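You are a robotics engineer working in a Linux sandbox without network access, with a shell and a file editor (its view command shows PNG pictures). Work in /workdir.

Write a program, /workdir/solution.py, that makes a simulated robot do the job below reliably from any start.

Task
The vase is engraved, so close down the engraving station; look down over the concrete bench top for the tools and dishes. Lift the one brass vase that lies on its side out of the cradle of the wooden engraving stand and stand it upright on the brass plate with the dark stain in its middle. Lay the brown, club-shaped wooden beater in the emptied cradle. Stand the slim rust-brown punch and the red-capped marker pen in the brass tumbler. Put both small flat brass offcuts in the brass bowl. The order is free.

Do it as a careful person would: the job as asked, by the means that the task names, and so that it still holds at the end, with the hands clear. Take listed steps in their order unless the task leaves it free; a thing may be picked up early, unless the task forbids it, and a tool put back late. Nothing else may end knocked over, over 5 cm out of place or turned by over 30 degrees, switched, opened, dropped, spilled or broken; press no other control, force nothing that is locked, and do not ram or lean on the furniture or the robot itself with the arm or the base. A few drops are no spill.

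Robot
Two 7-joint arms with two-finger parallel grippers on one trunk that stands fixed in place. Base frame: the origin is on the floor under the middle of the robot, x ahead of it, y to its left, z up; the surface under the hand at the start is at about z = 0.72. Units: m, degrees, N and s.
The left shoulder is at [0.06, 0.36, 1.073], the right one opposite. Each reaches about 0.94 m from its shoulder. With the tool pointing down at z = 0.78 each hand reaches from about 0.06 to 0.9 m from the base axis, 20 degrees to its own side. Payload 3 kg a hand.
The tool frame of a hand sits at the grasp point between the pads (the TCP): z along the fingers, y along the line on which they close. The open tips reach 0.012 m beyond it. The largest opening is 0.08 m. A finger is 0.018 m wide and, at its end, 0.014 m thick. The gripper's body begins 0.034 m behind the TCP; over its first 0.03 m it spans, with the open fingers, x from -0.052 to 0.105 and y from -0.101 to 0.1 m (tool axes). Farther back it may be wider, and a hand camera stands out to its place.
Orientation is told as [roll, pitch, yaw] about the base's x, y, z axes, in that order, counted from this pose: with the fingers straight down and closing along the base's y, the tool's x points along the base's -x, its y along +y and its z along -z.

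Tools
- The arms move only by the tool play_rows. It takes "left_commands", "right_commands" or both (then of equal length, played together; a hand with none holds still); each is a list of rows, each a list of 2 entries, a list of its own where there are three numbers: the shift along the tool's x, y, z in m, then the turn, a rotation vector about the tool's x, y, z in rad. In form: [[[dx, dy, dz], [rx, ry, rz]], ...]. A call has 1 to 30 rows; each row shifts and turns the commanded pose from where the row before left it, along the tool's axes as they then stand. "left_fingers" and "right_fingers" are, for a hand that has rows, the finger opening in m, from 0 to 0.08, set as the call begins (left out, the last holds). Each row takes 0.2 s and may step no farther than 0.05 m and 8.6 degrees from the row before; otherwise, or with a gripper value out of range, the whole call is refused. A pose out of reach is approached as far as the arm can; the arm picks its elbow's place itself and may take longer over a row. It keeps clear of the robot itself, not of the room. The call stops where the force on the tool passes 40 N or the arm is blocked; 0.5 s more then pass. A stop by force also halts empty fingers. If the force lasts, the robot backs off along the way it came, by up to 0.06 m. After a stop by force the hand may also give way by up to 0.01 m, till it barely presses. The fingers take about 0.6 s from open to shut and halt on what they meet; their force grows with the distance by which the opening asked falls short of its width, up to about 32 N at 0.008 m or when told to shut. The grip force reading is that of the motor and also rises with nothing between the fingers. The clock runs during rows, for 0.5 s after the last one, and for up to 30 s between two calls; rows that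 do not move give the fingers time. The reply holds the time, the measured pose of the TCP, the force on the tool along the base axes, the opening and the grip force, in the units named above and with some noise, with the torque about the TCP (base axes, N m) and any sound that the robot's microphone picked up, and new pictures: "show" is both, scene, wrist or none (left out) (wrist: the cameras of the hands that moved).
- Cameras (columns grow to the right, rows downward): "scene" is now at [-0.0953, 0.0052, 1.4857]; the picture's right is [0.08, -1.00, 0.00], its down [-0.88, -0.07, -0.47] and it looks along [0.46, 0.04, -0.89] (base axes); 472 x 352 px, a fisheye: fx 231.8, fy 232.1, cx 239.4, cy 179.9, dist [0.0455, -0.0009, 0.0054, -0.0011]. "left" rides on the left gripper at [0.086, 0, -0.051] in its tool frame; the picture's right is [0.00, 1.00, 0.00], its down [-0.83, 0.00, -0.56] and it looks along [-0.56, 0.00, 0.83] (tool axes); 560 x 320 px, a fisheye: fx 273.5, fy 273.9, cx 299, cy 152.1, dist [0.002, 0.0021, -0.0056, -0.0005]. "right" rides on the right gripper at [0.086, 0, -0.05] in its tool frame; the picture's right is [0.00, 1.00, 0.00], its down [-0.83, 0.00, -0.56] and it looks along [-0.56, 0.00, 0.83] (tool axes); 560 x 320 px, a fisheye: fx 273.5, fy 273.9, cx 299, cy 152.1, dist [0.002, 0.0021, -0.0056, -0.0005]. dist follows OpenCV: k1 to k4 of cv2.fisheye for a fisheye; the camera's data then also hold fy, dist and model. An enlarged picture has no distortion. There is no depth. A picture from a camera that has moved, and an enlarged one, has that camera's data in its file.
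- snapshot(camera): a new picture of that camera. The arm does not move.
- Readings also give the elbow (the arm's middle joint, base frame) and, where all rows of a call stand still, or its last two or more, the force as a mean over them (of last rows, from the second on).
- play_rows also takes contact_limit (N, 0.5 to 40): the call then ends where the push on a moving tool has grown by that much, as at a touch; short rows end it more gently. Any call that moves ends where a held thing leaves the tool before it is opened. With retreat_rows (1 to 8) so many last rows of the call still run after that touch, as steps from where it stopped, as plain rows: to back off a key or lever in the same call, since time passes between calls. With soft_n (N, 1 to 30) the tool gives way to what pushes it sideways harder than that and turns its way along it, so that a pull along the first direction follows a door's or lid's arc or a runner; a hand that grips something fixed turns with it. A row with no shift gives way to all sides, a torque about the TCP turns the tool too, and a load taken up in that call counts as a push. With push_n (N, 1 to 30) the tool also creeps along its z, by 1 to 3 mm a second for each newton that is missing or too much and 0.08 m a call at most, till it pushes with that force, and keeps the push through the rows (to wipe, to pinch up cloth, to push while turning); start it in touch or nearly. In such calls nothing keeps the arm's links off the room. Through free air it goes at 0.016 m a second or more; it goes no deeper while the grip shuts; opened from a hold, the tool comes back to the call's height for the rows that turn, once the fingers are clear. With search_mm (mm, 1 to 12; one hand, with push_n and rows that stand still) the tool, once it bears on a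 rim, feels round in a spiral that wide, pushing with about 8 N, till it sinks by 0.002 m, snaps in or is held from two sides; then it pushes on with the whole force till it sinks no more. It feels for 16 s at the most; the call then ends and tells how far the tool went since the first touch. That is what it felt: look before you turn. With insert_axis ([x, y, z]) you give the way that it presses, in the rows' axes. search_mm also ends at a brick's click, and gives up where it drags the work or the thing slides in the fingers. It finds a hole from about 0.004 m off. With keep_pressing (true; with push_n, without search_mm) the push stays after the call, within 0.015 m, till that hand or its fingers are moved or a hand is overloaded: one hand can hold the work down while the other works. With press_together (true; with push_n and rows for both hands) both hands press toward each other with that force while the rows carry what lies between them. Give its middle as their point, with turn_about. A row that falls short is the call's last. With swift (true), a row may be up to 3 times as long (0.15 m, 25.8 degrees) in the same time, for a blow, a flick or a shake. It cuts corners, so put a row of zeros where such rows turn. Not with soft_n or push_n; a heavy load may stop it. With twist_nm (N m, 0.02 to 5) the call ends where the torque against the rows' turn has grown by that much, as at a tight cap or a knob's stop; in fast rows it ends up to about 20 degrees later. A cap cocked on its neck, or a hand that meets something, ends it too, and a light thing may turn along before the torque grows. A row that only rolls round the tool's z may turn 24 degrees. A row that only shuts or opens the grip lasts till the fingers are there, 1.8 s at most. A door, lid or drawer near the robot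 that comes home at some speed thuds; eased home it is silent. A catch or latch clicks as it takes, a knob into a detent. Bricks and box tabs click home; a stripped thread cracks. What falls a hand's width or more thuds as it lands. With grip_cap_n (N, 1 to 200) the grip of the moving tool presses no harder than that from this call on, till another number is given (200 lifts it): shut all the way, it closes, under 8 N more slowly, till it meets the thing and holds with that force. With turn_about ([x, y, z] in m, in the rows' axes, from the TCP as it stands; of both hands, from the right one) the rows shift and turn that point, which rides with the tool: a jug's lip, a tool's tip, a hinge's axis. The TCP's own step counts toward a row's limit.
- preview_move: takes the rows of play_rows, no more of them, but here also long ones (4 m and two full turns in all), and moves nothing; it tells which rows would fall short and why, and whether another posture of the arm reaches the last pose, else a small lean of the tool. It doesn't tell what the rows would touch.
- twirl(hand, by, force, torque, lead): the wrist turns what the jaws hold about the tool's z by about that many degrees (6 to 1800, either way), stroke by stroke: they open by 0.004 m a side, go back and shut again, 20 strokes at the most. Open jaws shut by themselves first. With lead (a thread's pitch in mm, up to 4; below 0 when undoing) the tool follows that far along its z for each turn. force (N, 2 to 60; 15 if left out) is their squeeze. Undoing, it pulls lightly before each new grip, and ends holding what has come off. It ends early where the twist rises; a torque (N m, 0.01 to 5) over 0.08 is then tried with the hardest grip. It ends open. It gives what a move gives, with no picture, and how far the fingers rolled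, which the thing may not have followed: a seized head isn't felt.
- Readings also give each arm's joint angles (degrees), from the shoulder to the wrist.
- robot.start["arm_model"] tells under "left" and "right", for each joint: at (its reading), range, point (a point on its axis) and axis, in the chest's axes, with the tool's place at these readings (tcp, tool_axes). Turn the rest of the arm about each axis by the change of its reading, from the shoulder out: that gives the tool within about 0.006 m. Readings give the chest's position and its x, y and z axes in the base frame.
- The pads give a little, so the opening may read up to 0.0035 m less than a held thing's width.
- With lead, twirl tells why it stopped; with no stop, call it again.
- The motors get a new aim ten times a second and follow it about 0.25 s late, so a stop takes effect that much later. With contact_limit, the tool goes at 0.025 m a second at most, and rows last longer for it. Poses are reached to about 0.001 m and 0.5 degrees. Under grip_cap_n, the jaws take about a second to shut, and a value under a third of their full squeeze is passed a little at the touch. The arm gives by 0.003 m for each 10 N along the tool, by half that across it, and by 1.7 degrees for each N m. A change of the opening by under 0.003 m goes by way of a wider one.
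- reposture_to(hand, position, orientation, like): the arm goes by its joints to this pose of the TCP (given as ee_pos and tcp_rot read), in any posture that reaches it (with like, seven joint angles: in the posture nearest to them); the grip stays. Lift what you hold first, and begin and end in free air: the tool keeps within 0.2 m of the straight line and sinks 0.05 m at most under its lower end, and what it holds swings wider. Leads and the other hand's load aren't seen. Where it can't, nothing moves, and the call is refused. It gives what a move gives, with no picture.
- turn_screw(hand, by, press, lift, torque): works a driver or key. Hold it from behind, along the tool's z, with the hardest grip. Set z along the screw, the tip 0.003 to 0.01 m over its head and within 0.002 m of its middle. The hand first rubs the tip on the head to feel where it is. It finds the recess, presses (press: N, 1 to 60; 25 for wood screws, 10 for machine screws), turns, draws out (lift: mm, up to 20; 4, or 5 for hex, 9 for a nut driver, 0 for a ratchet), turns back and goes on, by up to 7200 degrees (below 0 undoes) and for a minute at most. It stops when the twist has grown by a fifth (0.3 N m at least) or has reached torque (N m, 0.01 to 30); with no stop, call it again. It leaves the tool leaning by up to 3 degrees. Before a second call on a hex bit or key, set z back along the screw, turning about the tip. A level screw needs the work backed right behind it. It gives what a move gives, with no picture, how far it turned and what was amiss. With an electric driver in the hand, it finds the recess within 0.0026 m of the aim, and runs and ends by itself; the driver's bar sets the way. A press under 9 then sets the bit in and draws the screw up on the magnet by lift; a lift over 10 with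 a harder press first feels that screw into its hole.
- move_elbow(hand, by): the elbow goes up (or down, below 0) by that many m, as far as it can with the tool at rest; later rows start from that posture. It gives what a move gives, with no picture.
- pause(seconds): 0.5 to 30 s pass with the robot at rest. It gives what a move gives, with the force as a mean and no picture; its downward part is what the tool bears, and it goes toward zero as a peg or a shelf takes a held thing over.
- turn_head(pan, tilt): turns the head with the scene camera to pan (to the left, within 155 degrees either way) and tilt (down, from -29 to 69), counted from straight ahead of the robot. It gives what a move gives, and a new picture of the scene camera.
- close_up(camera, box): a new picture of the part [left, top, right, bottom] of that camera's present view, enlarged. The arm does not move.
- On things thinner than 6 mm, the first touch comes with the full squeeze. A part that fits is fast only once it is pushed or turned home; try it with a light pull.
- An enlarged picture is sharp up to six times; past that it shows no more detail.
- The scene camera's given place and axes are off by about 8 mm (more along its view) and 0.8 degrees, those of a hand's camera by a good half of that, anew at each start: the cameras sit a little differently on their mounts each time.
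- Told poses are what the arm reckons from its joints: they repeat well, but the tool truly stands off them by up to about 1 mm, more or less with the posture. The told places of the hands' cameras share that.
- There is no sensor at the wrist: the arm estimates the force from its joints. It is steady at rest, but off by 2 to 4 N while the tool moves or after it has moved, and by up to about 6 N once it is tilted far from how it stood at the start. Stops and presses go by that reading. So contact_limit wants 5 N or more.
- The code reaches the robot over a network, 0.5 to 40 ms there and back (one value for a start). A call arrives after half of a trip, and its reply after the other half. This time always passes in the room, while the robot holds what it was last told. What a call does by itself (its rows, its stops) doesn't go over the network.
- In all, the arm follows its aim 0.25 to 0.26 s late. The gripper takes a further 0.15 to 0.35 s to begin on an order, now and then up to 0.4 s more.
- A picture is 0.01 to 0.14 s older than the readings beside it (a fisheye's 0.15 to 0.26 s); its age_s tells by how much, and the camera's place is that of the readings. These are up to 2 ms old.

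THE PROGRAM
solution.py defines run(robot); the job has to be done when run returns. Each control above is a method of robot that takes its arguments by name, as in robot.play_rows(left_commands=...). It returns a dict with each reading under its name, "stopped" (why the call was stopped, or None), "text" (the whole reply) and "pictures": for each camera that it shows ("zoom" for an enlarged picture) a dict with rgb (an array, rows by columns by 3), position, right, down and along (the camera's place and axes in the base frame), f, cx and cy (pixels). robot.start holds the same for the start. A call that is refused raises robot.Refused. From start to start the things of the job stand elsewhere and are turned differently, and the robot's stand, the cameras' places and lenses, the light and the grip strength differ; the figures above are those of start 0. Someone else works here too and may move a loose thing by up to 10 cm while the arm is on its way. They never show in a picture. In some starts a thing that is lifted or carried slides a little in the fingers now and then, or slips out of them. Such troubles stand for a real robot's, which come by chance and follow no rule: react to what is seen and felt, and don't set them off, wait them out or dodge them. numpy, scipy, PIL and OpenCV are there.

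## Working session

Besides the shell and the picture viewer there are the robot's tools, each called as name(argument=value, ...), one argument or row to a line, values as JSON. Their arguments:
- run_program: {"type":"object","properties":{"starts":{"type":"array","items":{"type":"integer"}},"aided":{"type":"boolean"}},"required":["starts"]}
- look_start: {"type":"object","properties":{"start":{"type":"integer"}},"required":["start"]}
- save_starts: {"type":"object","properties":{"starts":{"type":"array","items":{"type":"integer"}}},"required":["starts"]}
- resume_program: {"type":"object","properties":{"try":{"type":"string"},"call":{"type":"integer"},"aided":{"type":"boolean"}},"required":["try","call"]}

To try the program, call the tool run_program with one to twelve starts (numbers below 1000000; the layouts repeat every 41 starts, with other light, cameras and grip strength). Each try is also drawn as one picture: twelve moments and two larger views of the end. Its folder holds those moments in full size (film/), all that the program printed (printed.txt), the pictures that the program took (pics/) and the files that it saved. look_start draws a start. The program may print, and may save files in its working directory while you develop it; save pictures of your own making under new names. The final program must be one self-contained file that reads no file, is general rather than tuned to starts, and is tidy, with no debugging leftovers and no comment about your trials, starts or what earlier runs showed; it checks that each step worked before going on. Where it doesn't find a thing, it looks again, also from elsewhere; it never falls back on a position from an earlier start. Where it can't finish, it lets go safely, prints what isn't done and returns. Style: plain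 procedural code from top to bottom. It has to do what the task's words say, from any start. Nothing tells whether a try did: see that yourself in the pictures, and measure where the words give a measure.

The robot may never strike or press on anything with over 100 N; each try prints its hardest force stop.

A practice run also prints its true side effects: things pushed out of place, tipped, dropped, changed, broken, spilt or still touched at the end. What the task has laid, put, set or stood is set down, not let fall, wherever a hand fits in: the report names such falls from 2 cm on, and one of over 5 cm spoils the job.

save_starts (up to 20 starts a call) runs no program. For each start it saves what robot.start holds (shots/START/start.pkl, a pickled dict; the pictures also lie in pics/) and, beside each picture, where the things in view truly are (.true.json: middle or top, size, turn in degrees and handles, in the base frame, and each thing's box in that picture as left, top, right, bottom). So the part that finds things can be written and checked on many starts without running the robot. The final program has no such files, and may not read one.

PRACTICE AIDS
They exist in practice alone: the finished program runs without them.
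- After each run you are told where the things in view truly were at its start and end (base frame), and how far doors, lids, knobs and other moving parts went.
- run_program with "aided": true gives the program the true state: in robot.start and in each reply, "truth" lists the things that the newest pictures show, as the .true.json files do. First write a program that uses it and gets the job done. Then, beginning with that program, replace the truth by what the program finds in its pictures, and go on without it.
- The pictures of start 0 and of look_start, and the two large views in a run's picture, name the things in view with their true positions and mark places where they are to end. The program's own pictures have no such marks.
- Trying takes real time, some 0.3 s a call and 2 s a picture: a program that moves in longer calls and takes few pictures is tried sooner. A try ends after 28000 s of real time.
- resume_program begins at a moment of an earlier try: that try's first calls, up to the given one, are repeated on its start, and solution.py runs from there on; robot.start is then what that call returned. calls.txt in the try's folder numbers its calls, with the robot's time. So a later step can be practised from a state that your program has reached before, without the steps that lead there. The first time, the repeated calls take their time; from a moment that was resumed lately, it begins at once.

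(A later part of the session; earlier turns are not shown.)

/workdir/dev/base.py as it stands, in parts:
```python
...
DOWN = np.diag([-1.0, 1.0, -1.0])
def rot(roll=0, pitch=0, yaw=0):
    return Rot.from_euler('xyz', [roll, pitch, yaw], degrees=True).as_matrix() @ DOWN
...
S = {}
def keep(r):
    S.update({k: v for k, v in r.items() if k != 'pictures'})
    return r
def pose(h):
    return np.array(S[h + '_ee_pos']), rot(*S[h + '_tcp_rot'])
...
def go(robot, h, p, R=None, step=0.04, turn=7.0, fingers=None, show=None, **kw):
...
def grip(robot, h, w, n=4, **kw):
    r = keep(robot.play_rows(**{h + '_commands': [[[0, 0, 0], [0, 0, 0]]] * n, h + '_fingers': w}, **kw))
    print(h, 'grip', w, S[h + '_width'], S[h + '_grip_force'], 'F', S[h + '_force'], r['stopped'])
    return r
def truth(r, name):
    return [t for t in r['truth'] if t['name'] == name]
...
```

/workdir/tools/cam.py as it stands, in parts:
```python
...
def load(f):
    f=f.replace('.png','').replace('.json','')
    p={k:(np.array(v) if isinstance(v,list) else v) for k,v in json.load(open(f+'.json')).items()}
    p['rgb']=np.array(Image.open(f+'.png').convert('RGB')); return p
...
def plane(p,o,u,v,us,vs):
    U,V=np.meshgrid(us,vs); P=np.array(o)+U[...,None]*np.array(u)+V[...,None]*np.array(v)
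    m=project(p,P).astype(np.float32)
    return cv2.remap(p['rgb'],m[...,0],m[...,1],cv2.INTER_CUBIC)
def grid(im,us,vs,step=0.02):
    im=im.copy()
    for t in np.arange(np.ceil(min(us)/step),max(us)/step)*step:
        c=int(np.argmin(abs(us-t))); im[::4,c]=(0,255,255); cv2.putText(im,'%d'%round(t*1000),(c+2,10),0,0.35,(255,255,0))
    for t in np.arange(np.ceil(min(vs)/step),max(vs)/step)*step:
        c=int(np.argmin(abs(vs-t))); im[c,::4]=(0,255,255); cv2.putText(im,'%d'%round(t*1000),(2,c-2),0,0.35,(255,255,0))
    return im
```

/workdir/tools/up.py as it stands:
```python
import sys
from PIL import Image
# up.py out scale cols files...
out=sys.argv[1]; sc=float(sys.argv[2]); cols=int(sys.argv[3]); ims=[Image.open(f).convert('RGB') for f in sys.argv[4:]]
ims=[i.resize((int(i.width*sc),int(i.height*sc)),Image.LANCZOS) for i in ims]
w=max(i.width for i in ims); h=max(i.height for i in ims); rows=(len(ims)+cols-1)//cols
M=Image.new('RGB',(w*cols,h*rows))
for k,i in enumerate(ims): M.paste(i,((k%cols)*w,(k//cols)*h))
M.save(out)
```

View /tmp/a.png

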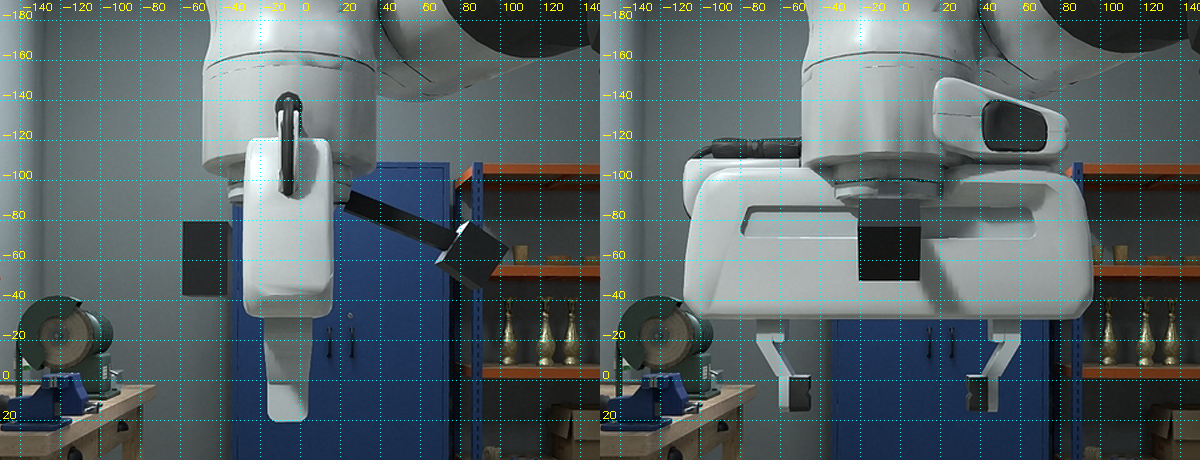

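View /workdir/runs/006_start0/film.png

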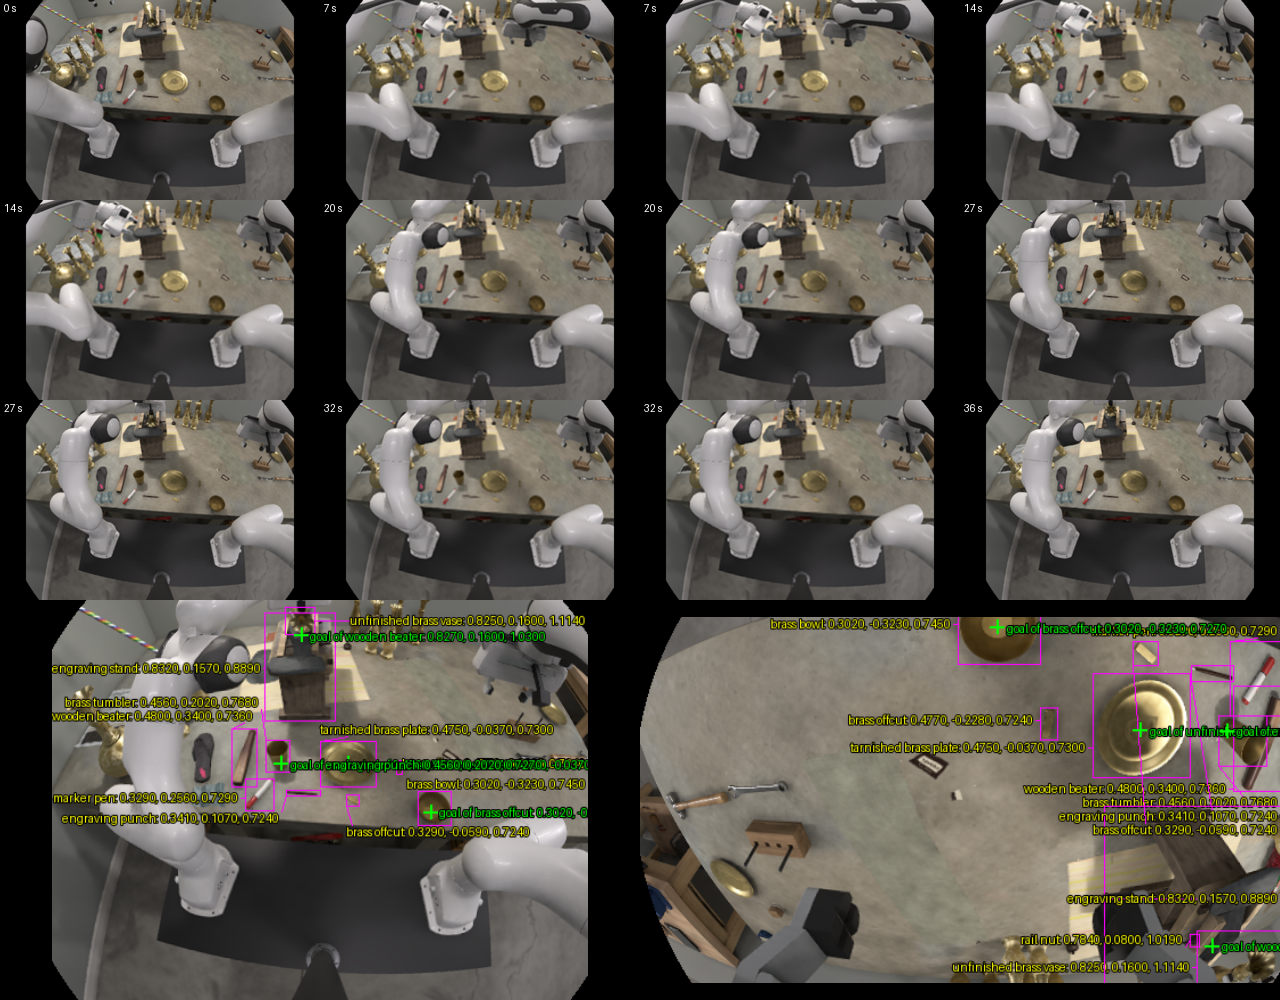

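```bash
cd /workdir
cat > dev/e3.py <<'E'
def Ry(d): return Rot.from_euler('y', d, degrees=True).as_matrix()
def Rz(d): return Rot.from_euler('z', d, degrees=True).as_matrix()
def tv(robot):
    r = keep(robot.pause(seconds=0.5)); print('   ', [(t['centre'], t['yaw'], t['tilt']) for t in truth(r, 'unfinished brass vase')], S['left_force'], S['left_wrist_torque'], S['left_width'])
def run(robot):
    keep(robot.start)
    keep(robot.turn_head(pan=0, tilt=45))
    go(robot, 'right', [0.35, -0.35, 1.2], rot(0,0,0))
    v = np.array([0.827, 0.16, 1.067]); a = np.array([np.cos(np.radians(13)), np.sin(np.radians(13)), 0]); n = np.array([-a[1], a[0], 0])
    go(robot, 'left', [0.5, 0.2, 1.25], rot(0,0,13))
    go(robot, 'left', [0.5, 0.2, 1.25], rot(0,0,100))
    go(robot, 'left', [0.5, 0.2, 1.25], rot(0,0,193))
    def G(yaw, lean): return Rz(yaw) @ Ry(-lean) @ Rz(180) @ DOWN
    R = G(13, 28)
    g = v - 0.042 * a + [0,0,0.003]
    go(robot, 'left', g - 0.1 * R[:,2], R, fingers=0.06, show='wrist')
    go(robot, 'left', g, contact_limit=6)
    tv(robot)
    r = grip(robot, 'left', 0, show='both'); tv(robot)
    for dz in (0.02, 0.04, 0.07, 0.12):
        go(robot, 'left', g + [0,0,dz], step=0.006); tv(robot)
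    robot.snapshot(camera='left')
    go(robot, 'left', [0.5, 0.1, 1.25], step=0.02); tv(robot)
    go(robot, 'left', [0.45, 0.05, 1.25], G(13, 0), step=0.02, turn=4); tv(robot)
    go(robot, 'left', [0.45, 0.05, 1.25], G(-90, 0), step=0.02, turn=4); tv(robot)
    go(robot, 'left', [0.45, 0.05, 1.2], G(-210, 0), step=0.02, turn=4); tv(robot)
    go(robot, 'left', [0.475, -0.037, 1.02], G(-210, -55), step=0.02, turn=4, show='both'); tv(robot)
    robot.close_up(camera='scene', box=[170, 110, 330, 270])
    for lean in (-50,):
        go(robot, 'left', [0.475, -0.037, 0.96], G(-210, lean), step=0.02, turn=4); tv(robot)
    go(robot, 'left', [0.475, -0.037, 0.90], contact_limit=6); tv(robot)
    robot.close_up(camera='scene', box=[170, 110, 330, 270])
    grip(robot, 'left', 0.06); tv(robot)
    p, R = pose('left')
    go(robot, 'left', p - 0.1 * R[:,2]); tv(robot)
    go(robot, 'left', [0.4, 0.1, 1.25]); 
    go(robot, 'left', [0.5, 0.2, 1.25], rot(0,0,13))
    go(robot, 'left', [0.7, 0.14, 1.2], rot(0,0,13), fingers=0.08)
    robot.close_up(camera='left', box=[160, 0, 440, 280])
    go(robot, 'left', [0.7, 0.30, 1.18], rot(-25,0,13))
    robot.close_up(camera='left', box=[160, 0, 440, 280])
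    go(robot, 'left', [0.62, 0.12, 1.15], rot(0,-20,13))
    robot.close_up(camera='left', box=[160, 0, 440, 280])
    robot.close_up(camera='scene', box=[150, 50, 290, 190])
E
cat dev/base.py dev/e3.py > solution.py
```

```text
(no output)
```

run_program(
  starts=[0],
  aided=true,
)

```text
start 0: the program ran to its end; ended at 69 s after 53 calls; force stops 0; side effects: none; picture: runs/007_start0/film.png
truly, at the start (base frame, m): unfinished brass vase middle [0.827, 0.16, 1.067], turned -77.0 degrees; tarnished brass plate middle [0.475, -0.037, 0.73], turned 80.0 degrees; wooden beater middle [0.48, 0.34, 0.736], turned 0.0 degrees; stand cradle top [0.827, 0.16, 1.03], turned -77.0 degrees; marker pen middle [0.329, 0.256, 0.729], turned 152.0 degrees; brass tumbler middle [0.456, 0.202, 0.768], turned 91.0 degrees; engraving stand middle [0.832, 0.157, 0.889], turned -90.0 degrees; engraving punch middle [0.341, 0.107, 0.724], turned -91.0 degrees; brass offcut middle [0.329, -0.059, 0.724], turned 61.0 degrees; brass bowl middle [0.302, -0.323, 0.745], turned -10.0 degrees; brass offcut middle [0.477, -0.228, 0.724], turned 175.0 degrees; rail nut middle [0.784, 0.08, 1.019], turned to 0.0 degrees (shut 0.0, open 1440.0)
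truly, at the end (base frame, m): unfinished brass vase middle [0.827, 0.16, 1.067], turned -77.0 degrees; tarnished brass plate middle [0.475, -0.037, 0.73], turned 80.0 degrees; wooden beater middle [0.48, 0.34, 0.736], turned 0.0 degrees; stand cradle top [0.827, 0.16, 1.03], turned -77.0 degrees; marker pen middle [0.329, 0.256, 0.729], turned 152.0 degrees; brass tumbler middle [0.456, 0.202, 0.768], turned 91.0 degrees; engraving stand middle [0.832, 0.157, 0.889], turned -90.0 degrees; engraving punch middle [0.341, 0.107, 0.724], turned -91.0 degrees; brass offcut middle [0.329, -0.059, 0.724], turned 61.0 degrees; brass bowl middle [0.302, -0.323, 0.745], turned -10.0 degrees; brass offcut middle [0.477, -0.228, 0.724], turned 175.0 degrees; washer middle [0.783, 0.085, 1.019], slid to -0.0 (shut 0.0, open 0.006); rail nut middle [0.784, 0.08, 1.019], turned to 0.0 degrees (shut 0.0, open 1440.0)
truly, parts that move: rail nut turns from 0 (shut) to 1440 (open) degrees: 0 at the start, 0 to 0 on the way, 0 at the end; washer slides from 0 (shut) to 6 (open) mm: -0 at the start, -0 to -0 on the way, -0 at the end; rail nut turns from 0 (shut) to 1440 (open) degrees: 0 at the start, 0 to 0 on the way, 0 at the end; rail nut turns from 0 (shut) to 1440 (open) degrees: 0 at the start, 0 to 0 on the way, 0 at the end
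 [-0.8, -0.2, 0.5] T [0.04, 0.07, -0.06] w 0.0 24.9 J [-87.9, -84.4, 42.0, 96.3, 74.7, 136.7, 76.6] None t 33.6
    [([0.827, 0.16, 1.067], -77.0, 91)] [0.6, 0.2, -0.6] [0.0, 0.15, 0.05] 0.0
left go [0.45 0.05 1.2 ] err [-0.0006  0.      0.0009] 0.45 F [0.2, -1.5, -0.4] T [0.2, 0.13, -0.02] w 0.0 25.2 J [-75.8, -81.2, 51.8, 105.8, 68.3, 122.8, -41.3] None t 41.8
    [([0.827, 0.16, 1.067], -77.0, 91)] [-0.1, -1.6, -0.1] [0.21, 0.08, -0.01] 0.0
left go [ 0.475 -0.037  1.02 ] err [-0.001   0.0002 -0.0001] 0.22 F [2.4, -2.2, -2.0] T [0.05, 0.11, 0.14] w 0.0 25.1 J [-41.9, -82.8, 88.8, 138.2, 122.8, 41.4, -49.2] None t 46.1
    [([0.827, 0.16, 1.067], -77.0, 91)] [2.3, -2.3, -2.3] [0.03, 0.1, 0.18] 0.0
left go [ 0.475 -0.037  0.96 ] err [ 0.      0.0004 -0.0005] 0.32 F [1.9, -3.1, -1.9] T [0.13, 0.12, 0.09] w 0.0 25.4 J [-44.2, -82.9, 95.2, 136.7, 124.7, 41.1, -49.2] None t 48.4
    [([0.827, 0.16, 1.067], -77.0, 91)] [2.3, -3.1, -2.2] [0.12, 0.14, 0.1] 0.0
left go [ 0.475 -0.037  0.9  ] err [ 0.0005 -0.0001  0.    ] 0.1 F [1.7, -2.2, -1.8] T [0.13, 0.13, 0.27] w 0.0 25.3 J [-46.6, -83.4, 102.9, 134.1, 134.0, 37.1, -54.2] None t 52.2
    [([0.827, 0.16, 1.067], -77.0, 91)] [1.7, -2.0, -1.7] [0.12, 0.14, 0.26] 0.0
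left grip 0.06 0.0601 0.1 F [1.8, -2.0, -1.9] None
    [([0.827, 0.16, 1.067], -77.0, 91)] [1.6, -2.0, -2.0] [0.1, 0.11, 0.26] 0.0601
left go [0.409 0.001 0.964] err [ 0.0003  0.0006 -0.0005] 0.07 F [2.5, -1.8, -3.4] T [0.02, 0.03, 0.17] w 0.0601 0.0 J [-31.4, -68.2, 94.6, 147.4, 124.9, 29.4, -57.0] None t 57.6
    [([0.827, 0.16, 1.067], -77.0, 91)] [2.4, -1.1, -3.2] [-0.03, 0.02, 0.13] 0.0601
left go [0.4  0.1  1.25] err [-0.0002  0.0008  0.0007] 0.0 F [2.4, -2.1, -3.6] T [0.03, -0.04, 0.14] w 0.0601 0.1 J [-19.1, -69.3, 42.3, 148.3, 66.9, 50.6, -37.5] None t 60.9
left go [0.5  0.2  1.25] err [ 0.0008 -0.0003 -0.0005] 0.3 F [0.2, -0.3, -0.2] T [0.0, 0.11, 0.08] w 0.0601 0.0 J [-58.3, -38.1, 55.5, 107.8, 30.5, 95.2, 6.5] None t 63.5
left go [0.7  0.14 1.2 ] err [-0.0001 -0.0003 -0.0001] 0.41 F [0.4, 0.4, -1.1] T [-0.21, 0.06, 0.05] w 0.0799 0.1 J [-120.4, -40.9, 110.1, 63.8, 38.5, 98.0, 14.3] None t 65.4
left go [0.7  0.3  1.18] err [-0.0001  0.0001 -0.0006] 0.41 F [3.0, -0.5, -1.0] T [-0.03, 0.39, -0.14] w 0.0799 0.1 J [-123.9, -25.5, 108.1, 89.9, 49.8, 85.0, -7.3] None t 67.0
left go [0.62 0.12 1.15] err [ 0.0007  0.0003 -0.0007] 0.49 F [0.9, -0.3, -2.2] T [0.1, -0.03, -0.03] w 0.0799 0.0 J [-72.4, -39.2, 82.5, 110.0, 34.4, 60.0, 14.2] None t 69.3
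```

```bash
cd /workdir/runs/007_start0; head -14 printed.txt | cut -c1-260; head -12 calls.txt
```

```text
right go [ 0.35 -0.35  1.2 ] err [ 0.0001  0.0003 -0.0007] 0.17 F [0.2, 0.7, 1.4] T [0.03, -0.04, 0.08] w 0.0799 0.0 J [13.3, -49.9, -7.5, 141.9, -5.6, 87.6, 8.6] None t 3.3
left go [0.5  0.2  1.25] err [0.     0.     0.0001] 0.37 F [0.7, 0.0, 0.0] T [0.02, 0.14, -0.04] w 0.0799 0.0 J [9.7, -16.2, 8.8, 109.7, 2.1, 86.4, 31.1] None t 4.6
left go [0.5  0.2  1.25] err [ 0.0002 -0.0003  0.0009] 0.17 F [0.2, 0.8, -0.5] T [-0.21, 0.09, 0.04] w 0.0799 0.0 J [-0.9, -16.9, 17.4, 109.6, 5.2, 86.7, 115.5] None t 7.7
left go [0.5  0.2  1.25] err [-0.0003  0.     -0.0007] 33.8 F [0.2, -0.6, -0.3] T [0.03, 0.1, -0.09] w 0.0799 0.1 J [-124.6, -98.7, 22.8, 100.5, 88.0, 157.6, 118.7] None t 10.6
left go [0.74  0.14  1.158] err [-0.2406  0.0601  0.091 ] 43.61 F [0.3, -0.7, -0.6] T [0.0, 0.1, -0.05] w 0.0601 0.2 J [-124.6, -98.7, 22.8, 100.5, 87.9, 157.6, 118.7] None t 11.8
left go [0.786 0.151 1.07 ] err [-0.2864  0.0495  0.1793] 0.0 F [0.3, -0.7, -0.6] T [0.0, 0.1, -0.05] w 0.0601 0.0 J [-124.6, -98.7, 22.8, 100.5, 87.9, 157.6, 118.7] None t 12.6
    [([0.827, 0.16, 1.067], -77.0, 91)] [0.1, -0.7, -0.6] [-0.01, 0.08, -0.06] 0.0601
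left grip 0 0.0 24.9 F [0.1, -1.5, 0.2] None
    [([0.827, 0.16, 1.067], -77.0, 91)] [0.0, -1.5, 0.1] [0.04, -0.01, -0.01] 0.0
left go [0.786 0.151 1.09 ] err [-0.2845  0.0496  0.1581] 0.0 F [-0.2, -1.1, 0.0] T [-0.03, 0.0, 0.02] w 0.0 24.7 J [-124.5, -98.7, 23.1, 100.4, 88.1, 157.3, 119.0] None t 17.9
    [([0.827, 0.16, 1.067], -77.0, 91)] [-0.2, -0.6, -0.2] [-0.06, -0.01, 0.0] 0.0
left go [0.786 0.151 1.11 ] err [-0.284   0.0497  0.1377] 0.0 F [-0.6, -0.4, 0.1] T [-0.07, -0.05, -0.07] w 0.0 25.3 J [-124.4, -98.7, 23.2, 100.5, 88.2, 157.2, 119.1] None t 20.3
    [([0.827, 0.16, 1.067], -77.0, 91)] [-0.4, -0.7, -0.1] [-0.02, -0.03, -0.07] 0.0
left go [0.786 0.151 1.14 ] err [-0.2828  0.0499  0.107 ] 0.0 F [0.4, -1.1, -0.9] T [0.02, 0.07, -0.08] w 0.0 25.1 J [-124.4, -98.7, 23.3, 100.4, 88.3, 157.1, 119.2] None t 22.7
1 1.2 s turn_head
2 3.3 s play_rows
3 4.6 s play_rows
4 7.7 s play_rows
5 10.6 s play_rows
6 11.8 s play_rows
7 12.6 s play_rows
8 13.6 s pause
9 15.5 s play_rows
10 16.5 s pause
11 17.2 s play_rows
12 17.9 s play_rows
```

```bash
cd /workdir
cat > /tmp/k.py <<'E'
import pickle, numpy as np, sys
exec(open('/workdir/dev/base.py').read())
st=pickle.load(open('/workdir/shots/0/start.pkl','rb'))
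def fk(m,q):
    R=np.eye(3); p=np.array(st['chest position']); ax=[];pt=[]
    for i in range(7):
        a=np.array(m['axis'][i]); a/=np.linalg.norm(a); c=np.array(m['point'][i])
        ax.append(R@a); pt.append(R@c+p)
        Q=Rot.from_rotvec(a*np.radians(q[i]-m['at'][i])).as_matrix()
        p=p+R@(c-Q@c); R=R@Q
    return R@np.array(m['tcp'])+p, R@np.array(m['tool_axes']).T, np.array(ax), np.array(pt)
def follow(m,q,p1,R1,W=np.ones(7)):
    q=np.array(q,float); p0,R0,_,_=fk(m,q); rv=Rot.from_matrix(R0.T@R1).as_rotvec(); n=40
    for k in range(1,n+1):
        pt=p0+(np.array(p1)-p0)*k/n; Rt=R0@Rot.from_rotvec(rv*k/n).as_matrix()
        for it in range(3):
            p,R,ax,c=fk(m,q); J=np.vstack([np.cross(ax,p-c).T,ax.T])
            e=np.r_[pt-p,Rot.from_matrix(Rt@R.T).as_rotvec()]
            q+=np.degrees(W*(J.T@np.linalg.solve((J*W)@J.T+1e-5*np.eye(6),e)))
    return q
L,Rm=st['arm_model']['left'],st['arm_model']['right']
np.set_printoptions(precision=1,suppress=True)
def G(yaw, lean): return Rot.from_euler('ZYZ',[yaw,-lean,180],degrees=True).as_matrix() @ DOWN
cases=[(Rm,Rm['at'],[0.35,-0.35,1.2],rot(),[13.3,-49.9,-7.5,141.9,-5.6,87.6,8.6]),
(L,L['at'],[0.5,0.2,1.25],rot(0,0,13),[9.7,-16.2,8.8,109.7,2.1,86.4,31.1]),
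(L,[9.7,-16.2,8.8,109.7,2.1,86.4,31.1],[0.5,0.2,1.25],rot(0,0,100),[-0.9,-16.9,17.4,109.6,5.2,86.7,115.5]),
(L,[11.7,-17.2,7.0,118.1,2.5,78.7,31.3],[0.783,0.15,1.14],rot(0,0,13),[14.5,52.9,6.4,27.0,-5.3,100.1,30.2]),
(L,[-75.8,-81.2,51.8,105.8,68.3,122.8,-41.3],[0.475,-0.037,1.02],G(-210,-55),[-41.9,-82.8,88.8,138.2,122.8,41.4,-49.2]),
(L,[-19.1,-69.3,42.3,148.3,66.9,50.6,-37.5],[0.5,0.2,1.25],rot(0,0,13),[-58.3,-38.1,55.5,107.8,30.5,95.2,6.5]),
(L,[-58.3,-38.1,55.5,107.8,30.5,95.2,6.5],[0.7,0.14,1.2],rot(0,0,13),[-120.4,-40.9,110.1,63.8,38.5,98.0,14.3]),
(L,[-123.9,-25.5,108.1,89.9,49.8,85.0,-7.3],[0.62,0.12,1.15],rot(0,-20,13),[-72.4,-39.2,82.5,110.0,34.4,60.0,14.2]),
(Rm,[6.9,-20.5,19.6,134.7,7.3,65.1,112.2],[0.35,-0.35,1.2],rot(),[21.5,-50.8,-12.8,141.7,-9.6,88.4,13.3])]
for m,q,p,R,want in cases:
    got=follow(m,q,p,R); print(got, got-want, (fk(m,want)[0]-p)*1000)
for m in (L,Rm):
    p,R,ax,c=fk(m,np.zeros(7)); print(np.round(p*1000),np.round(R,2).tolist(),np.round(ax,2).tolist(),np.round(c*1000).tolist())
E
python3 /tmp/k.py
```

```text
[ 14.2 -49.8  -8.  141.7  -6.1  87.9   9.2] [ 0.9  0.1 -0.5 -0.2 -0.5  0.3  0.6] [-0.4  0.  -0.6]
[  9.8 -16.3   8.6 109.7   2.4  86.4  30.9] [ 0.1 -0.1 -0.2  0.   0.3 -0.  -0.2] [ 0.2 -0.1 -0.5]
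[ -0.6 -16.9  17.2 109.7   5.   86.5 115.6] [ 0.3 -0.  -0.2  0.1 -0.2 -0.2  0.1] [-0.1  0.3  0. ]
[14.4 51.7  5.6 29.1 -4.4 99.3 30.1] [-0.1 -1.2 -0.8  2.1  0.9 -0.8 -0.1] [-0.2 -2.3  0.3]
[ -43.6 -120.4   84.   142.2  132.1   68.5  -29. ] [ -1.7 -37.6  -4.8   4.    9.3  27.1  20.2] [-1.5 -0.4 -0.5]
[-58.5 -38.2  55.4 107.8  30.8  95.4   6.5] [-0.2 -0.1 -0.1 -0.   0.3  0.2 -0. ] [ 0.4 -0.5 -0.5]
[-119.8  -41.1  109.3   64.4   38.7   97.5   14.1] [ 0.6 -0.2 -0.8  0.6  0.2 -0.5 -0.2] [-0.6 -0.6  0.3]
[-72.1 -39.8  81.9 110.2  35.5  60.   13.4] [ 0.3 -0.6 -0.6  0.2  1.1 -0.  -0.8] [ 0.8  0.8 -1.1]
[ 20.4 -50.6 -12.  141.5  -9.3  88.5  13. ] [-1.1  0.2  0.8 -0.2  0.3  0.1 -0.3] [-0.1  0.6 -1.3]
[ -28.  360. 1980.] [[1.0, -0.0, 0.0], [0.0, 1.0, 0.0], [-0.0, -0.0, 1.0]] [[0.0, 0.0, -1.0], [-0.0, 1.0, 0.0], [-0.0, -0.0, -1.0], [-0.0, 1.0, -0.0], [-0.0, 0.0, -1.0], [-0.0, 1.0, -0.0], [-0.0, -0.0, -1.0]] [[60.0, 360.0, 1073.0], [60.0, 360.0, 1073.0], [60.0, 360.0, 1389.0], [142.0, 360.0, 1389.0], [60.0, 360.0, 1773.0], [60.0, 360.0, 1773.0], [-28.0, 360.0, 1880.0]]
[ -28. -360. 1980.] [[1.0, 0.0, -0.0], [-0.0, 1.0, -0.0], [0.0, 0.0, 1.0]] [[0.0, 0.0, 1.0], [0.0, 1.0, 0.0], [-0.0, -0.0, 1.0], [0.0, 1.0, 0.0], [-0.0, -0.0, 1.0], [0.0, 1.0, 0.0], [-0.0, -0.0, 1.0]] [[60.0, -360.0, 1073.0], [60.0, -360.0, 1073.0], [60.0, -360.0, 1389.0], [142.0, -360.0, 1389.0], [60.0, -360.0, 1773.0], [60.0, -360.0, 1773.0], [-28.0, -360.0, 1880.0]]
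```

```bash
cd /workdir
python3 - <<'E'
s=open('/workdir/dev/e3.py').read()
s=s.replace("""    go(robot, 'left', [0.5, 0.2, 1.25], rot(0,0,13))
    go(robot, 'left', [0.5, 0.2, 1.25], rot(0,0,100))
    go(robot, 'left', [0.5, 0.2, 1.25], rot(0,0,193))
""","""    r = keep(robot.reposture_to(hand='left', position=[0.5,0.2,1.25], orientation=[0,0,-167], like=[18,-16,0,110,0,86,-149])); print(r['text'])
""")
s=s.replace("G(-90, 0)","G(90, 0)").replace("-210","150")
open('/workdir/dev/e3.py','w').write(s)
E
cat dev/base.py dev/e3.py > solution.py
```

```text
(no output)
```

run_program(
  starts=[0],
  aided=true,
)

```text
start 0: the program ran to its end; ended at 72 s after 46 calls; force stops 0; side effects: none; picture: runs/008_start0/film.png
truly, at the start (base frame, m): unfinished brass vase middle [0.827, 0.16, 1.067], turned -77.0 degrees; tarnished brass plate middle [0.475, -0.037, 0.73], turned 80.0 degrees; wooden beater middle [0.48, 0.34, 0.736], turned 0.0 degrees; stand cradle top [0.827, 0.16, 1.03], turned -77.0 degrees; marker pen middle [0.329, 0.256, 0.729], turned 152.0 degrees; brass tumbler middle [0.456, 0.202, 0.768], turned 91.0 degrees; engraving stand middle [0.832, 0.157, 0.889], turned -90.0 degrees; engraving punch middle [0.341, 0.107, 0.724], turned -91.0 degrees; brass offcut middle [0.329, -0.059, 0.724], turned 61.0 degrees; brass bowl middle [0.302, -0.323, 0.745], turned -10.0 degrees; brass offcut middle [0.477, -0.228, 0.724], turned 175.0 degrees; rail nut middle [0.784, 0.08, 1.019], turned to 0.0 degrees (shut 0.0, open 1440.0)
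truly, at the end (base frame, m): unfinished brass vase middle [0.447, -0.016, 0.875], turned 67.0 degrees; tarnished brass plate middle [0.475, -0.037, 0.73], turned 80.0 degrees; wooden beater middle [0.48, 0.34, 0.736], turned 0.0 degrees; stand cradle top [0.827, 0.159, 1.03], turned -77.0 degrees; marker pen middle [0.329, 0.256, 0.729], turned 152.0 degrees; brass tumbler middle [0.456, 0.202, 0.768], turned 91.0 degrees; engraving stand middle [0.832, 0.156, 0.889], turned -90.0 degrees; engraving punch middle [0.341, 0.107, 0.724], turned -91.0 degrees; brass offcut middle [0.329, -0.059, 0.724], turned 61.0 degrees; brass bowl middle [0.302, -0.323, 0.745], turned -10.0 degrees; brass offcut middle [0.477, -0.228, 0.724], turned 175.0 degrees; washer middle [0.783, 0.085, 1.019], slid to -0.0 (shut 0.0, open 0.006); rail nut middle [0.784, 0.08, 1.019], turned to 0.0 degrees (shut 0.0, open 1440.0)
truly, parts that move: rail nut turns from 0 (shut) to 1440 (open) degrees: 0 at the start, 0 to 0 on the way, 0 at the end; washer slides from 0 (shut) to 6 (open) mm: -0 at the start, -0 to -0 on the way, -0 at the end; rail nut turns from 0 (shut) to 1440 (open) degrees: 0 at the start, 0 to 0 on the way, 0 at the end; rail nut turns from 0 (shut) to 1440 (open) degrees: 0 at the start, 0 to 0 on the way, 0 at the end
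.26, 0.02, 0.05] 0.0328
left go [0.45 0.05 1.2 ] err [ 0.0005 -0.0004 -0.0006] 0.22 F [0.4, -0.1, -5.1] T [-0.19, -0.3, 0.13] w 0.0328 32.2 J [18.6, -11.9, 17.9, 112.3, 3.7, 79.3, 5.4] None t 47.1
    [([0.417, 0.067, 1.175], 71.0, 61)] [0.2, -0.4, -5.4] [-0.15, -0.29, 0.09] 0.0328
left go [ 0.475 -0.037  1.02 ] err [-0.0005  0.0009 -0.0008] 0.77 F [1.3, -3.0, -8.2] T [0.19, -0.02, 0.23] w 0.0317 32.7 J [-55.7, -32.1, 92.3, 146.1, -30.0, -26.3, 57.4] None t 51.5
    [([0.472, -0.036, 0.972], 80.0, 6)] [1.2, -2.3, -8.1] [0.09, 0.0, 0.22] 0.0317
left go [ 0.475 -0.037  0.96 ] err [-0.0011  0.0004  0.0002] 0.07 F [0.9, -2.4, -8.5] T [0.03, 0.05, 0.12] w 0.0317 32.3 J [-66.9, -35.9, 104.4, 144.7, -30.4, -29.4, 60.6] None t 53.6
    [([0.467, -0.035, 0.914], 80.0, 11)] [1.4, -2.5, -8.5] [-0.03, 0.01, 0.17] 0.0317
left go [ 0.475 -0.037  0.9  ] err [-0.0003  0.      0.0264] 0.14 F [2.5, -2.5, -6.8] T [0.11, -0.02, 0.2] w 0.0317 32.0 J [-73.1, -39.1, 112.8, 144.4, -22.7, -33.1, 56.2] stopped in row 2 (left hand): the force on the tool changed by as much as was asked; the commanded pose now lies on the row's line, as far along as the tool got t 56.8
    [([0.468, -0.035, 0.88], 80.0, 11)] [2.9, -2.5, -7.4] [0.11, 0.04, 0.2] 0.0317
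left grip 0.06 0.0598 0.0 F [3.0, -2.0, -2.6] None
    [([0.469, -0.034, 0.88], 66.0, 11)] [3.0, -1.8, -2.7] [0.2, 0.08, 0.13] 0.0598
left go [0.409 0.001 0.991] err [-0.0003  0.0002 -0.0003] 0.22 F [1.6, -3.2, -2.1] T [0.08, 0.11, 0.23] w 0.0598 0.0 J [-37.7, -28.7, 81.6, 159.7, -21.6, -25.8, 49.5] None t 61.6
    [([0.447, -0.016, 0.875], 67.0, 0)] [1.7, -2.9, -1.8] [0.08, 0.14, 0.22] 0.0598
left go [0.4  0.1  1.25] err [-0.0003 -0.0004  0.0003] 0.25 F [2.8, -3.4, -2.9] T [0.04, 0.14, 0.11] w 0.0598 0.1 J [44.9, -47.8, -6.7, 153.1, -24.7, 26.7, 25.4] None t 64.6
left go [0.5  0.2  1.25] err [0.     0.     0.0006] 0.41 F [2.0, -1.8, -0.5] T [0.27, 0.3, -0.03] w 0.0598 0.0 J [37.1, -16.7, -14.3, 109.7, -4.4, 86.5, 36.9] None t 67.2
left go [0.7  0.14 1.2 ] err [-0.0003  0.0001  0.0007] 0.22 F [0.7, 0.0, 0.1] T [-0.05, 0.09, -0.09] w 0.0796 0.1 J [30.4, 24.9, -16.3, 66.0, 6.9, 90.1, 28.6] None t 69.0
left go [0.7  0.3  1.18] err [ 0.0003 -0.0018 -0.0002] 0.57 F [1.1, -2.3, -0.3] T [0.16, 0.21, 0.06] w 0.0796 0.0 J [15.2, 11.2, -18.4, 91.9, 29.4, 74.3, 2.6] None t 70.5
left go [0.62 0.12 1.15] err [ 0.0006  0.0021 -0.0006] 0.32 F [1.6, -0.7, -2.4] T [0.11, -0.01, 0.11] w 0.0796 0.0 J [32.1, 0.0, -6.1, 111.7, -15.5, 53.9, 46.7] None t 72.0
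```

```bash
cd /workdir/runs/008_start0; grep -v "^right_\|^chest\|^left_[fwget]" printed.txt | head -30 | sed -e 's/ err .* F / F /' | cut -c1-190; ls pics/*.png | tr '\n' ' '; cd pics; Z=($(ls *zoom.png)); python3 /workdir/tools/up.py /tmp/a.png 0.8 3 ${Z[@]}
```

```text
right go [ 0.35 -0.35  1.2 ] F [0.2, 0.4, 1.7] T [0.06, -0.06, 0.05] w 0.0799 0.0 J [13.3, -49.8, -7.5, 141.9, -5.6, 87.6, 8.6] None t 3.3
t: 7.5
left_joint angles: [20.4, -15.9, -0.3, 109.5, -0.1, 86.6, -146.9]
head pan, tilt: [0.1, 45.1]
left go [0.74  0.14  1.158] F [0.4, -1.7, -2.0] T [0.19, -0.16, 0.12] w 0.0601 0.1 J [20.2, 15.1, 0.4, 93.5, -20.4, 49.0, -135.8] None t 10.2
left go [0.786 0.151 1.07 ] F [0.5, -1.9, -1.1] T [0.24, -0.05, 0.2] w 0.0601 0.1 J [18.3, 25.7, -0.3, 91.3, -21.9, 40.3, -134.9] None t 15.5
    [([0.827, 0.16, 1.067], -77.0, 91)] [0.7, -1.8, -1.7] [0.24, -0.08, 0.2] 0.0601
left grip 0 0.0331 31.7 F [-0.9, 0.6, -0.6] None
    [([0.827, 0.16, 1.067], -76.0, 91)] [-1.0, 0.5, -0.6] [0.28, -0.2, 0.21] 0.0331
left go [0.786 0.151 1.09 ] F [0.3, -2.2, -7.7] T [0.22, 0.37, 0.07] w 0.0328 32.2 J [18.0, 25.1, 0.3, 89.3, -20.9, 43.0, -136.0] None t 20.9
    [([0.828, 0.159, 1.083], -75.0, 88)] [0.7, -2.2, -7.7] [0.27, 0.42, 0.08] 0.0328
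left go [0.786 0.151 1.11 ] F [1.0, -1.1, -8.7] T [0.11, 0.44, -0.01] w 0.0328 31.9 J [17.7, 24.1, 0.8, 87.7, -20.2, 45.5, -137.2] None t 23.2
    [([0.828, 0.16, 1.105], -75.0, 88)] [0.9, -1.2, -8.4] [0.08, 0.4, -0.01] 0.0328
left go [0.786 0.151 1.14 ] F [0.6, -1.9, -7.5] T [0.12, 0.54, 0.14] w 0.0328 32.1 J [17.5, 23.3, 1.3, 84.5, -19.4, 49.4, -138.5] None t 25.9
    [([0.828, 0.16, 1.135], -75.0, 88)] [0.6, -1.2, -7.5] [0.08, 0.56, 0.13] 0.0328
left go [0.786 0.151 1.19 ] F [1.1, -1.3, -6.9] T [0.05, 0.47, 0.05] w 0.0328 32.1 J [17.2, 22.8, 2.0, 78.1, -18.2, 56.0, -140.7] None t 29.2
    [([0.829, 0.16, 1.185], -75.0, 88)] [1.2, -1.2, -6.6] [0.01, 0.49, 0.06] 0.0328
left go [0.5  0.1  1.25] F [1.8, -1.1, -7.6] T [0.13, 0.52, 0.09] w 0.0328 32.0 J [25.4, -20.7, 9.8, 120.9, -19.3, 61.4, -125.0] None t 33.8
    [([0.541, 0.11, 1.246], -75.0, 89)] [1.4, -1.2, -7.9] [0.08, 0.47, 0.15] 0.0328
left go [0.45 0.05 1.25] F [0.7, -1.0, -5.7] T [0.01, 0.55, 0.13] w 0.0328 32.2 J [29.4, -11.1, 8.1, 104.5, 1.7, 86.3, -130.1] None t 36.9
    [([0.486, 0.058, 1.226], -66.0, 61)] [0.3, -1.0, -6.0] [-0.01, 0.48, 0.15] 0.0328
left go [0.45 0.05 1.25] F [-0.4, -1.1, -5.5] T [-0.25, -0.05, 0.02] w 0.0328 32.3 J [23.3, -11.0, 13.6, 104.2, 2.4, 86.6, -54.0] None t 42.4
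    [([0.449, 0.086, 1.226], 11.0, 61)] [0.2, -0.9, -5.2] [-0.26, 0.02, 0.05] 0.0328
left go [0.45 0.05 1.2 ] F [0.4, -0.1, -5.1] T [-0.19, -0.3, 0.13] w 0.0328 32.2 J [18.6, -11.9, 17.9, 112.3, 3.7, 79.3, 5.4] None t 47.1
    [([0.417, 0.067, 1.175], 71.0, 61)] [0.2, -0.4, -5.4] [-0.15, -0.29, 0.09] 0.0328
left go [ 0.475 -0.037  1.02 ] F [1.3, -3.0, -8.2] T [0.19, -0.02, 0.23] w 0.0317 32.7 J [-55.7, -32.1, 92.3, 146.1, -30.0, -26.3, 57.4] None t 51.5
    [([0.472, -0.036, 0.972], 80.0, 6)] [1.2, -2.3, -8.1] [0.09, 0.0, 0.22] 0.0317
left go [ 0.475 -0.037  0.96 ] F [0.9, -2.4, -8.5] T [0.03, 0.05, 0.12] w 0.0317 32.3 J [-66.9, -35.9, 104.4, 144.7, -30.4, -29.4, 60.6] None t 53.6
    [([0.467, -0.035, 0.914], 80.0, 11)] [1.4, -2.5, -8.5] [-0.03, 0.01, 0.17] 0.0317
left go [ 0.475 -0.037  0.9  ] F [2.5, -2.5, -6.8] T [0.11, -0.02, 0.2] w 0.0317 32.0 J [-73.1, -39.1, 112.8, 144.4, -22.7, -33.1, 56.2] stopped in row 2 (left hand): the force on the tool c
pics/000_left.png pics/000_right.png pics/000_scene.png pics/001_scene.png pics/005_left.png pics/009_left.png pics/009_scene.png pics/021_left.png pics/033_left.png pics/033_scene.png pics/035_zoom.png pics/041_zoom.png pics/051_zoom.png pics/053_zoom.png pics/055_zoom.png pics/056_zoom.png 
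```

View /tmp/a.png

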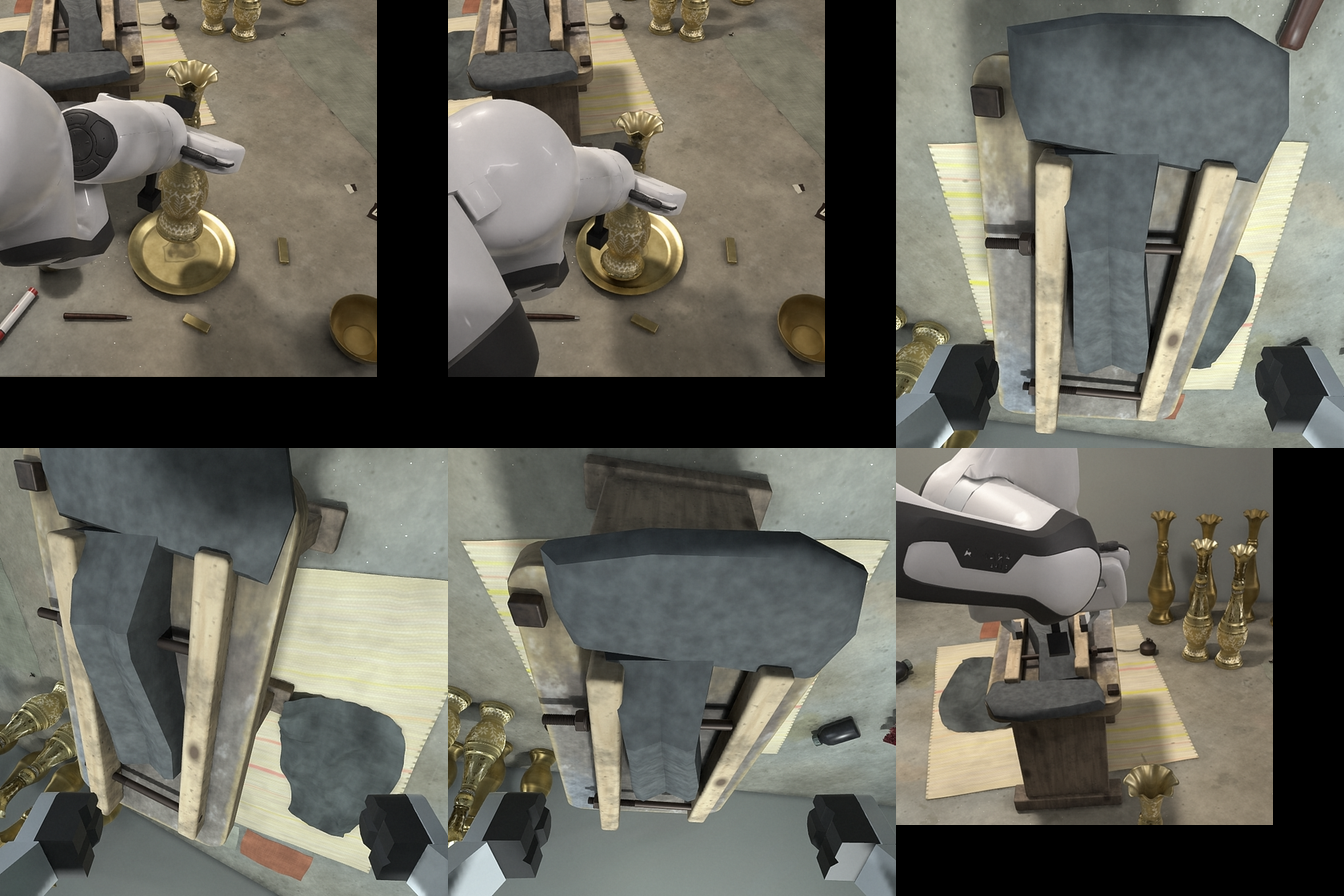

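```bash
cd /workdir
cat > /tmp/m.py <<'E'
import sys; sys.path.insert(0,'/workdir/tools')
from cam import *
D='/workdir/runs/008_start0/pics/'
P={'a':(load(D+'051_zoom'),(896,0)),'b':(load(D+'053_zoom'),(0,448)),'c':(load(D+'055_zoom'),(448,448))}
pts={'bed nearL':dict(a=(1158,156),b=(157,538),c=(713,661)),'bed nearR':dict(a=(1070,155),b=(85,532),c=(620,660)),
'humpL':dict(a=(1146,250),b=(128,632),c=(702,742)),'humpR':dict(a=(1068,243),b=(72,625)),'farL':dict(a=(1146,368),b=(176,752),c=(702,795)),
'railL near in':dict(a=(1203,165),b=(195,551),c=(757,668)),'railL near out':dict(a=(1235,168),b=(230,556),c=(792,671)),'railL far':dict(a=(1142,415),b=(177,832),c=(688,820)),
'railR near out':dict(a=(1037,152),b=(47,535),c=(586,668)),'railR near in':dict(a=(1070,150),b=(75,530),c=(620,666)),'railR far':dict(a=(1036,430),b=(97,810),c=(601,828)),
'cush1':dict(a=(1007,27),c=(541,543)),'cush2':dict(a=(1228,17),c=(800,533)),'cush3':dict(a=(1289,55),c=(867,570)),'cush4':dict(a=(1257,181),b=(270,583),c=(812,677)),'cush5':dict(a=(1026,140),b=(55,515),c=(563,648)),'peg':dict(a=(986,100),b=(28,475),c=(526,607))}
v=np.array([0.827,0.16,0]); a=np.array([np.cos(np.radians(13)),np.sin(np.radians(13)),0]); n=np.array([-a[1],a[0],0])
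def ray(k,uv):
    p,o=P[k]; x=((uv[0]-o[0])/0.8-p['cx'])/p['f']; y=((uv[1]-o[1])/0.8-p['cy'])/p['f']
    d=p['along']+x*p['right']+y*p['down']; return p['position'],d/np.linalg.norm(d)
for name,ob in pts.items():
    A=np.zeros((3,3)); b=np.zeros(3)
    for k,uv in ob.items():
        o,d=ray(k,uv); M=np.eye(3)-np.outer(d,d); A+=M; b+=M@o
    X=np.linalg.solve(A,b); print(name.ljust(16),'s,n,z',np.round([(X-v)@a,(X-v)@n,X[2]],3),'xy',np.round((X-v)[:2],3))
for uv in [(585,458),(771,478)]:
    o,d=ray('c',uv); X=o+d*(0.745-o[2])/d[2]; print('foot',np.round([(X-v)@a,(X-v)@n],3),np.round((X-v)[:2],3))
import pickle
ims=[]
us=np.arange(-0.7,0.5,0.002); vs=np.arange(1.0,-1.1,-0.002)
for s in range(41):
    st=pickle.load(open(f'/workdir/shots/{s}/start.pkl','rb'))
    th=[t for c in ['scene','left','right'] for t in json.load(open(f'/workdir/shots/{s}/pics/000_{c}.true.json'))['things'] if t['name']=='stand cradle'][0]['top']
    ims.append(plane(st['pictures']['scene'],[th[0],th[1],0.72],[0,1,0],[1,0,0],vs,us[::-1]))
M=np.median(np.array(ims),0).astype(np.uint8)
Image.fromarray(grid(M,vs,us[::-1],0.1)).save('/tmp/a.png')
E
python3 /tmp/m.py
```

```text
bed nearL        s,n,z [-0.131  0.037  1.014] xy [-0.136  0.006]
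bed nearR        s,n,z [-0.132 -0.025  1.014] xy [-0.123 -0.054]
humpL            s,n,z [-0.076  0.03   1.047] xy [-0.081  0.012]
humpR            s,n,z [-0.074 -0.028  1.044] xy [-0.065 -0.043]
farL             s,n,z [0.058 0.04  1.035] xy [0.048 0.052]
railL near in    s,n,z [-0.126  0.067  1.016] xy [-0.138  0.037]
railL near out   s,n,z [-0.124  0.091  1.016] xy [-0.142  0.061]
railL far        s,n,z [0.172 0.035 1.029] xy [0.159 0.073]
railR near out   s,n,z [-0.134 -0.046  1.026] xy [-0.121 -0.075]
railR near in    s,n,z [-0.136 -0.024  1.023] xy [-0.127 -0.054]
railR far        s,n,z [ 0.199 -0.087  1.031] xy [ 0.214 -0.04 ]
cush1            s,n,z [-0.205 -0.06   0.995] xy [-0.186 -0.104]
cush2            s,n,z [-0.211  0.076  0.995] xy [-0.222  0.026]
cush3            s,n,z [-0.191  0.118  0.998] xy [-0.212  0.072]
cush4            s,n,z [-0.108  0.114  1.006] xy [-0.131  0.087]
cush5            s,n,z [-0.14  -0.058  1.009] xy [-0.124 -0.088]
peg              s,n,z [-0.166 -0.079  1.003] xy [-0.144 -0.115]
foot [-0.153 -0.08 ] [-0.131 -0.112]
foot [-0.134  0.123] [-0.158  0.089]
```

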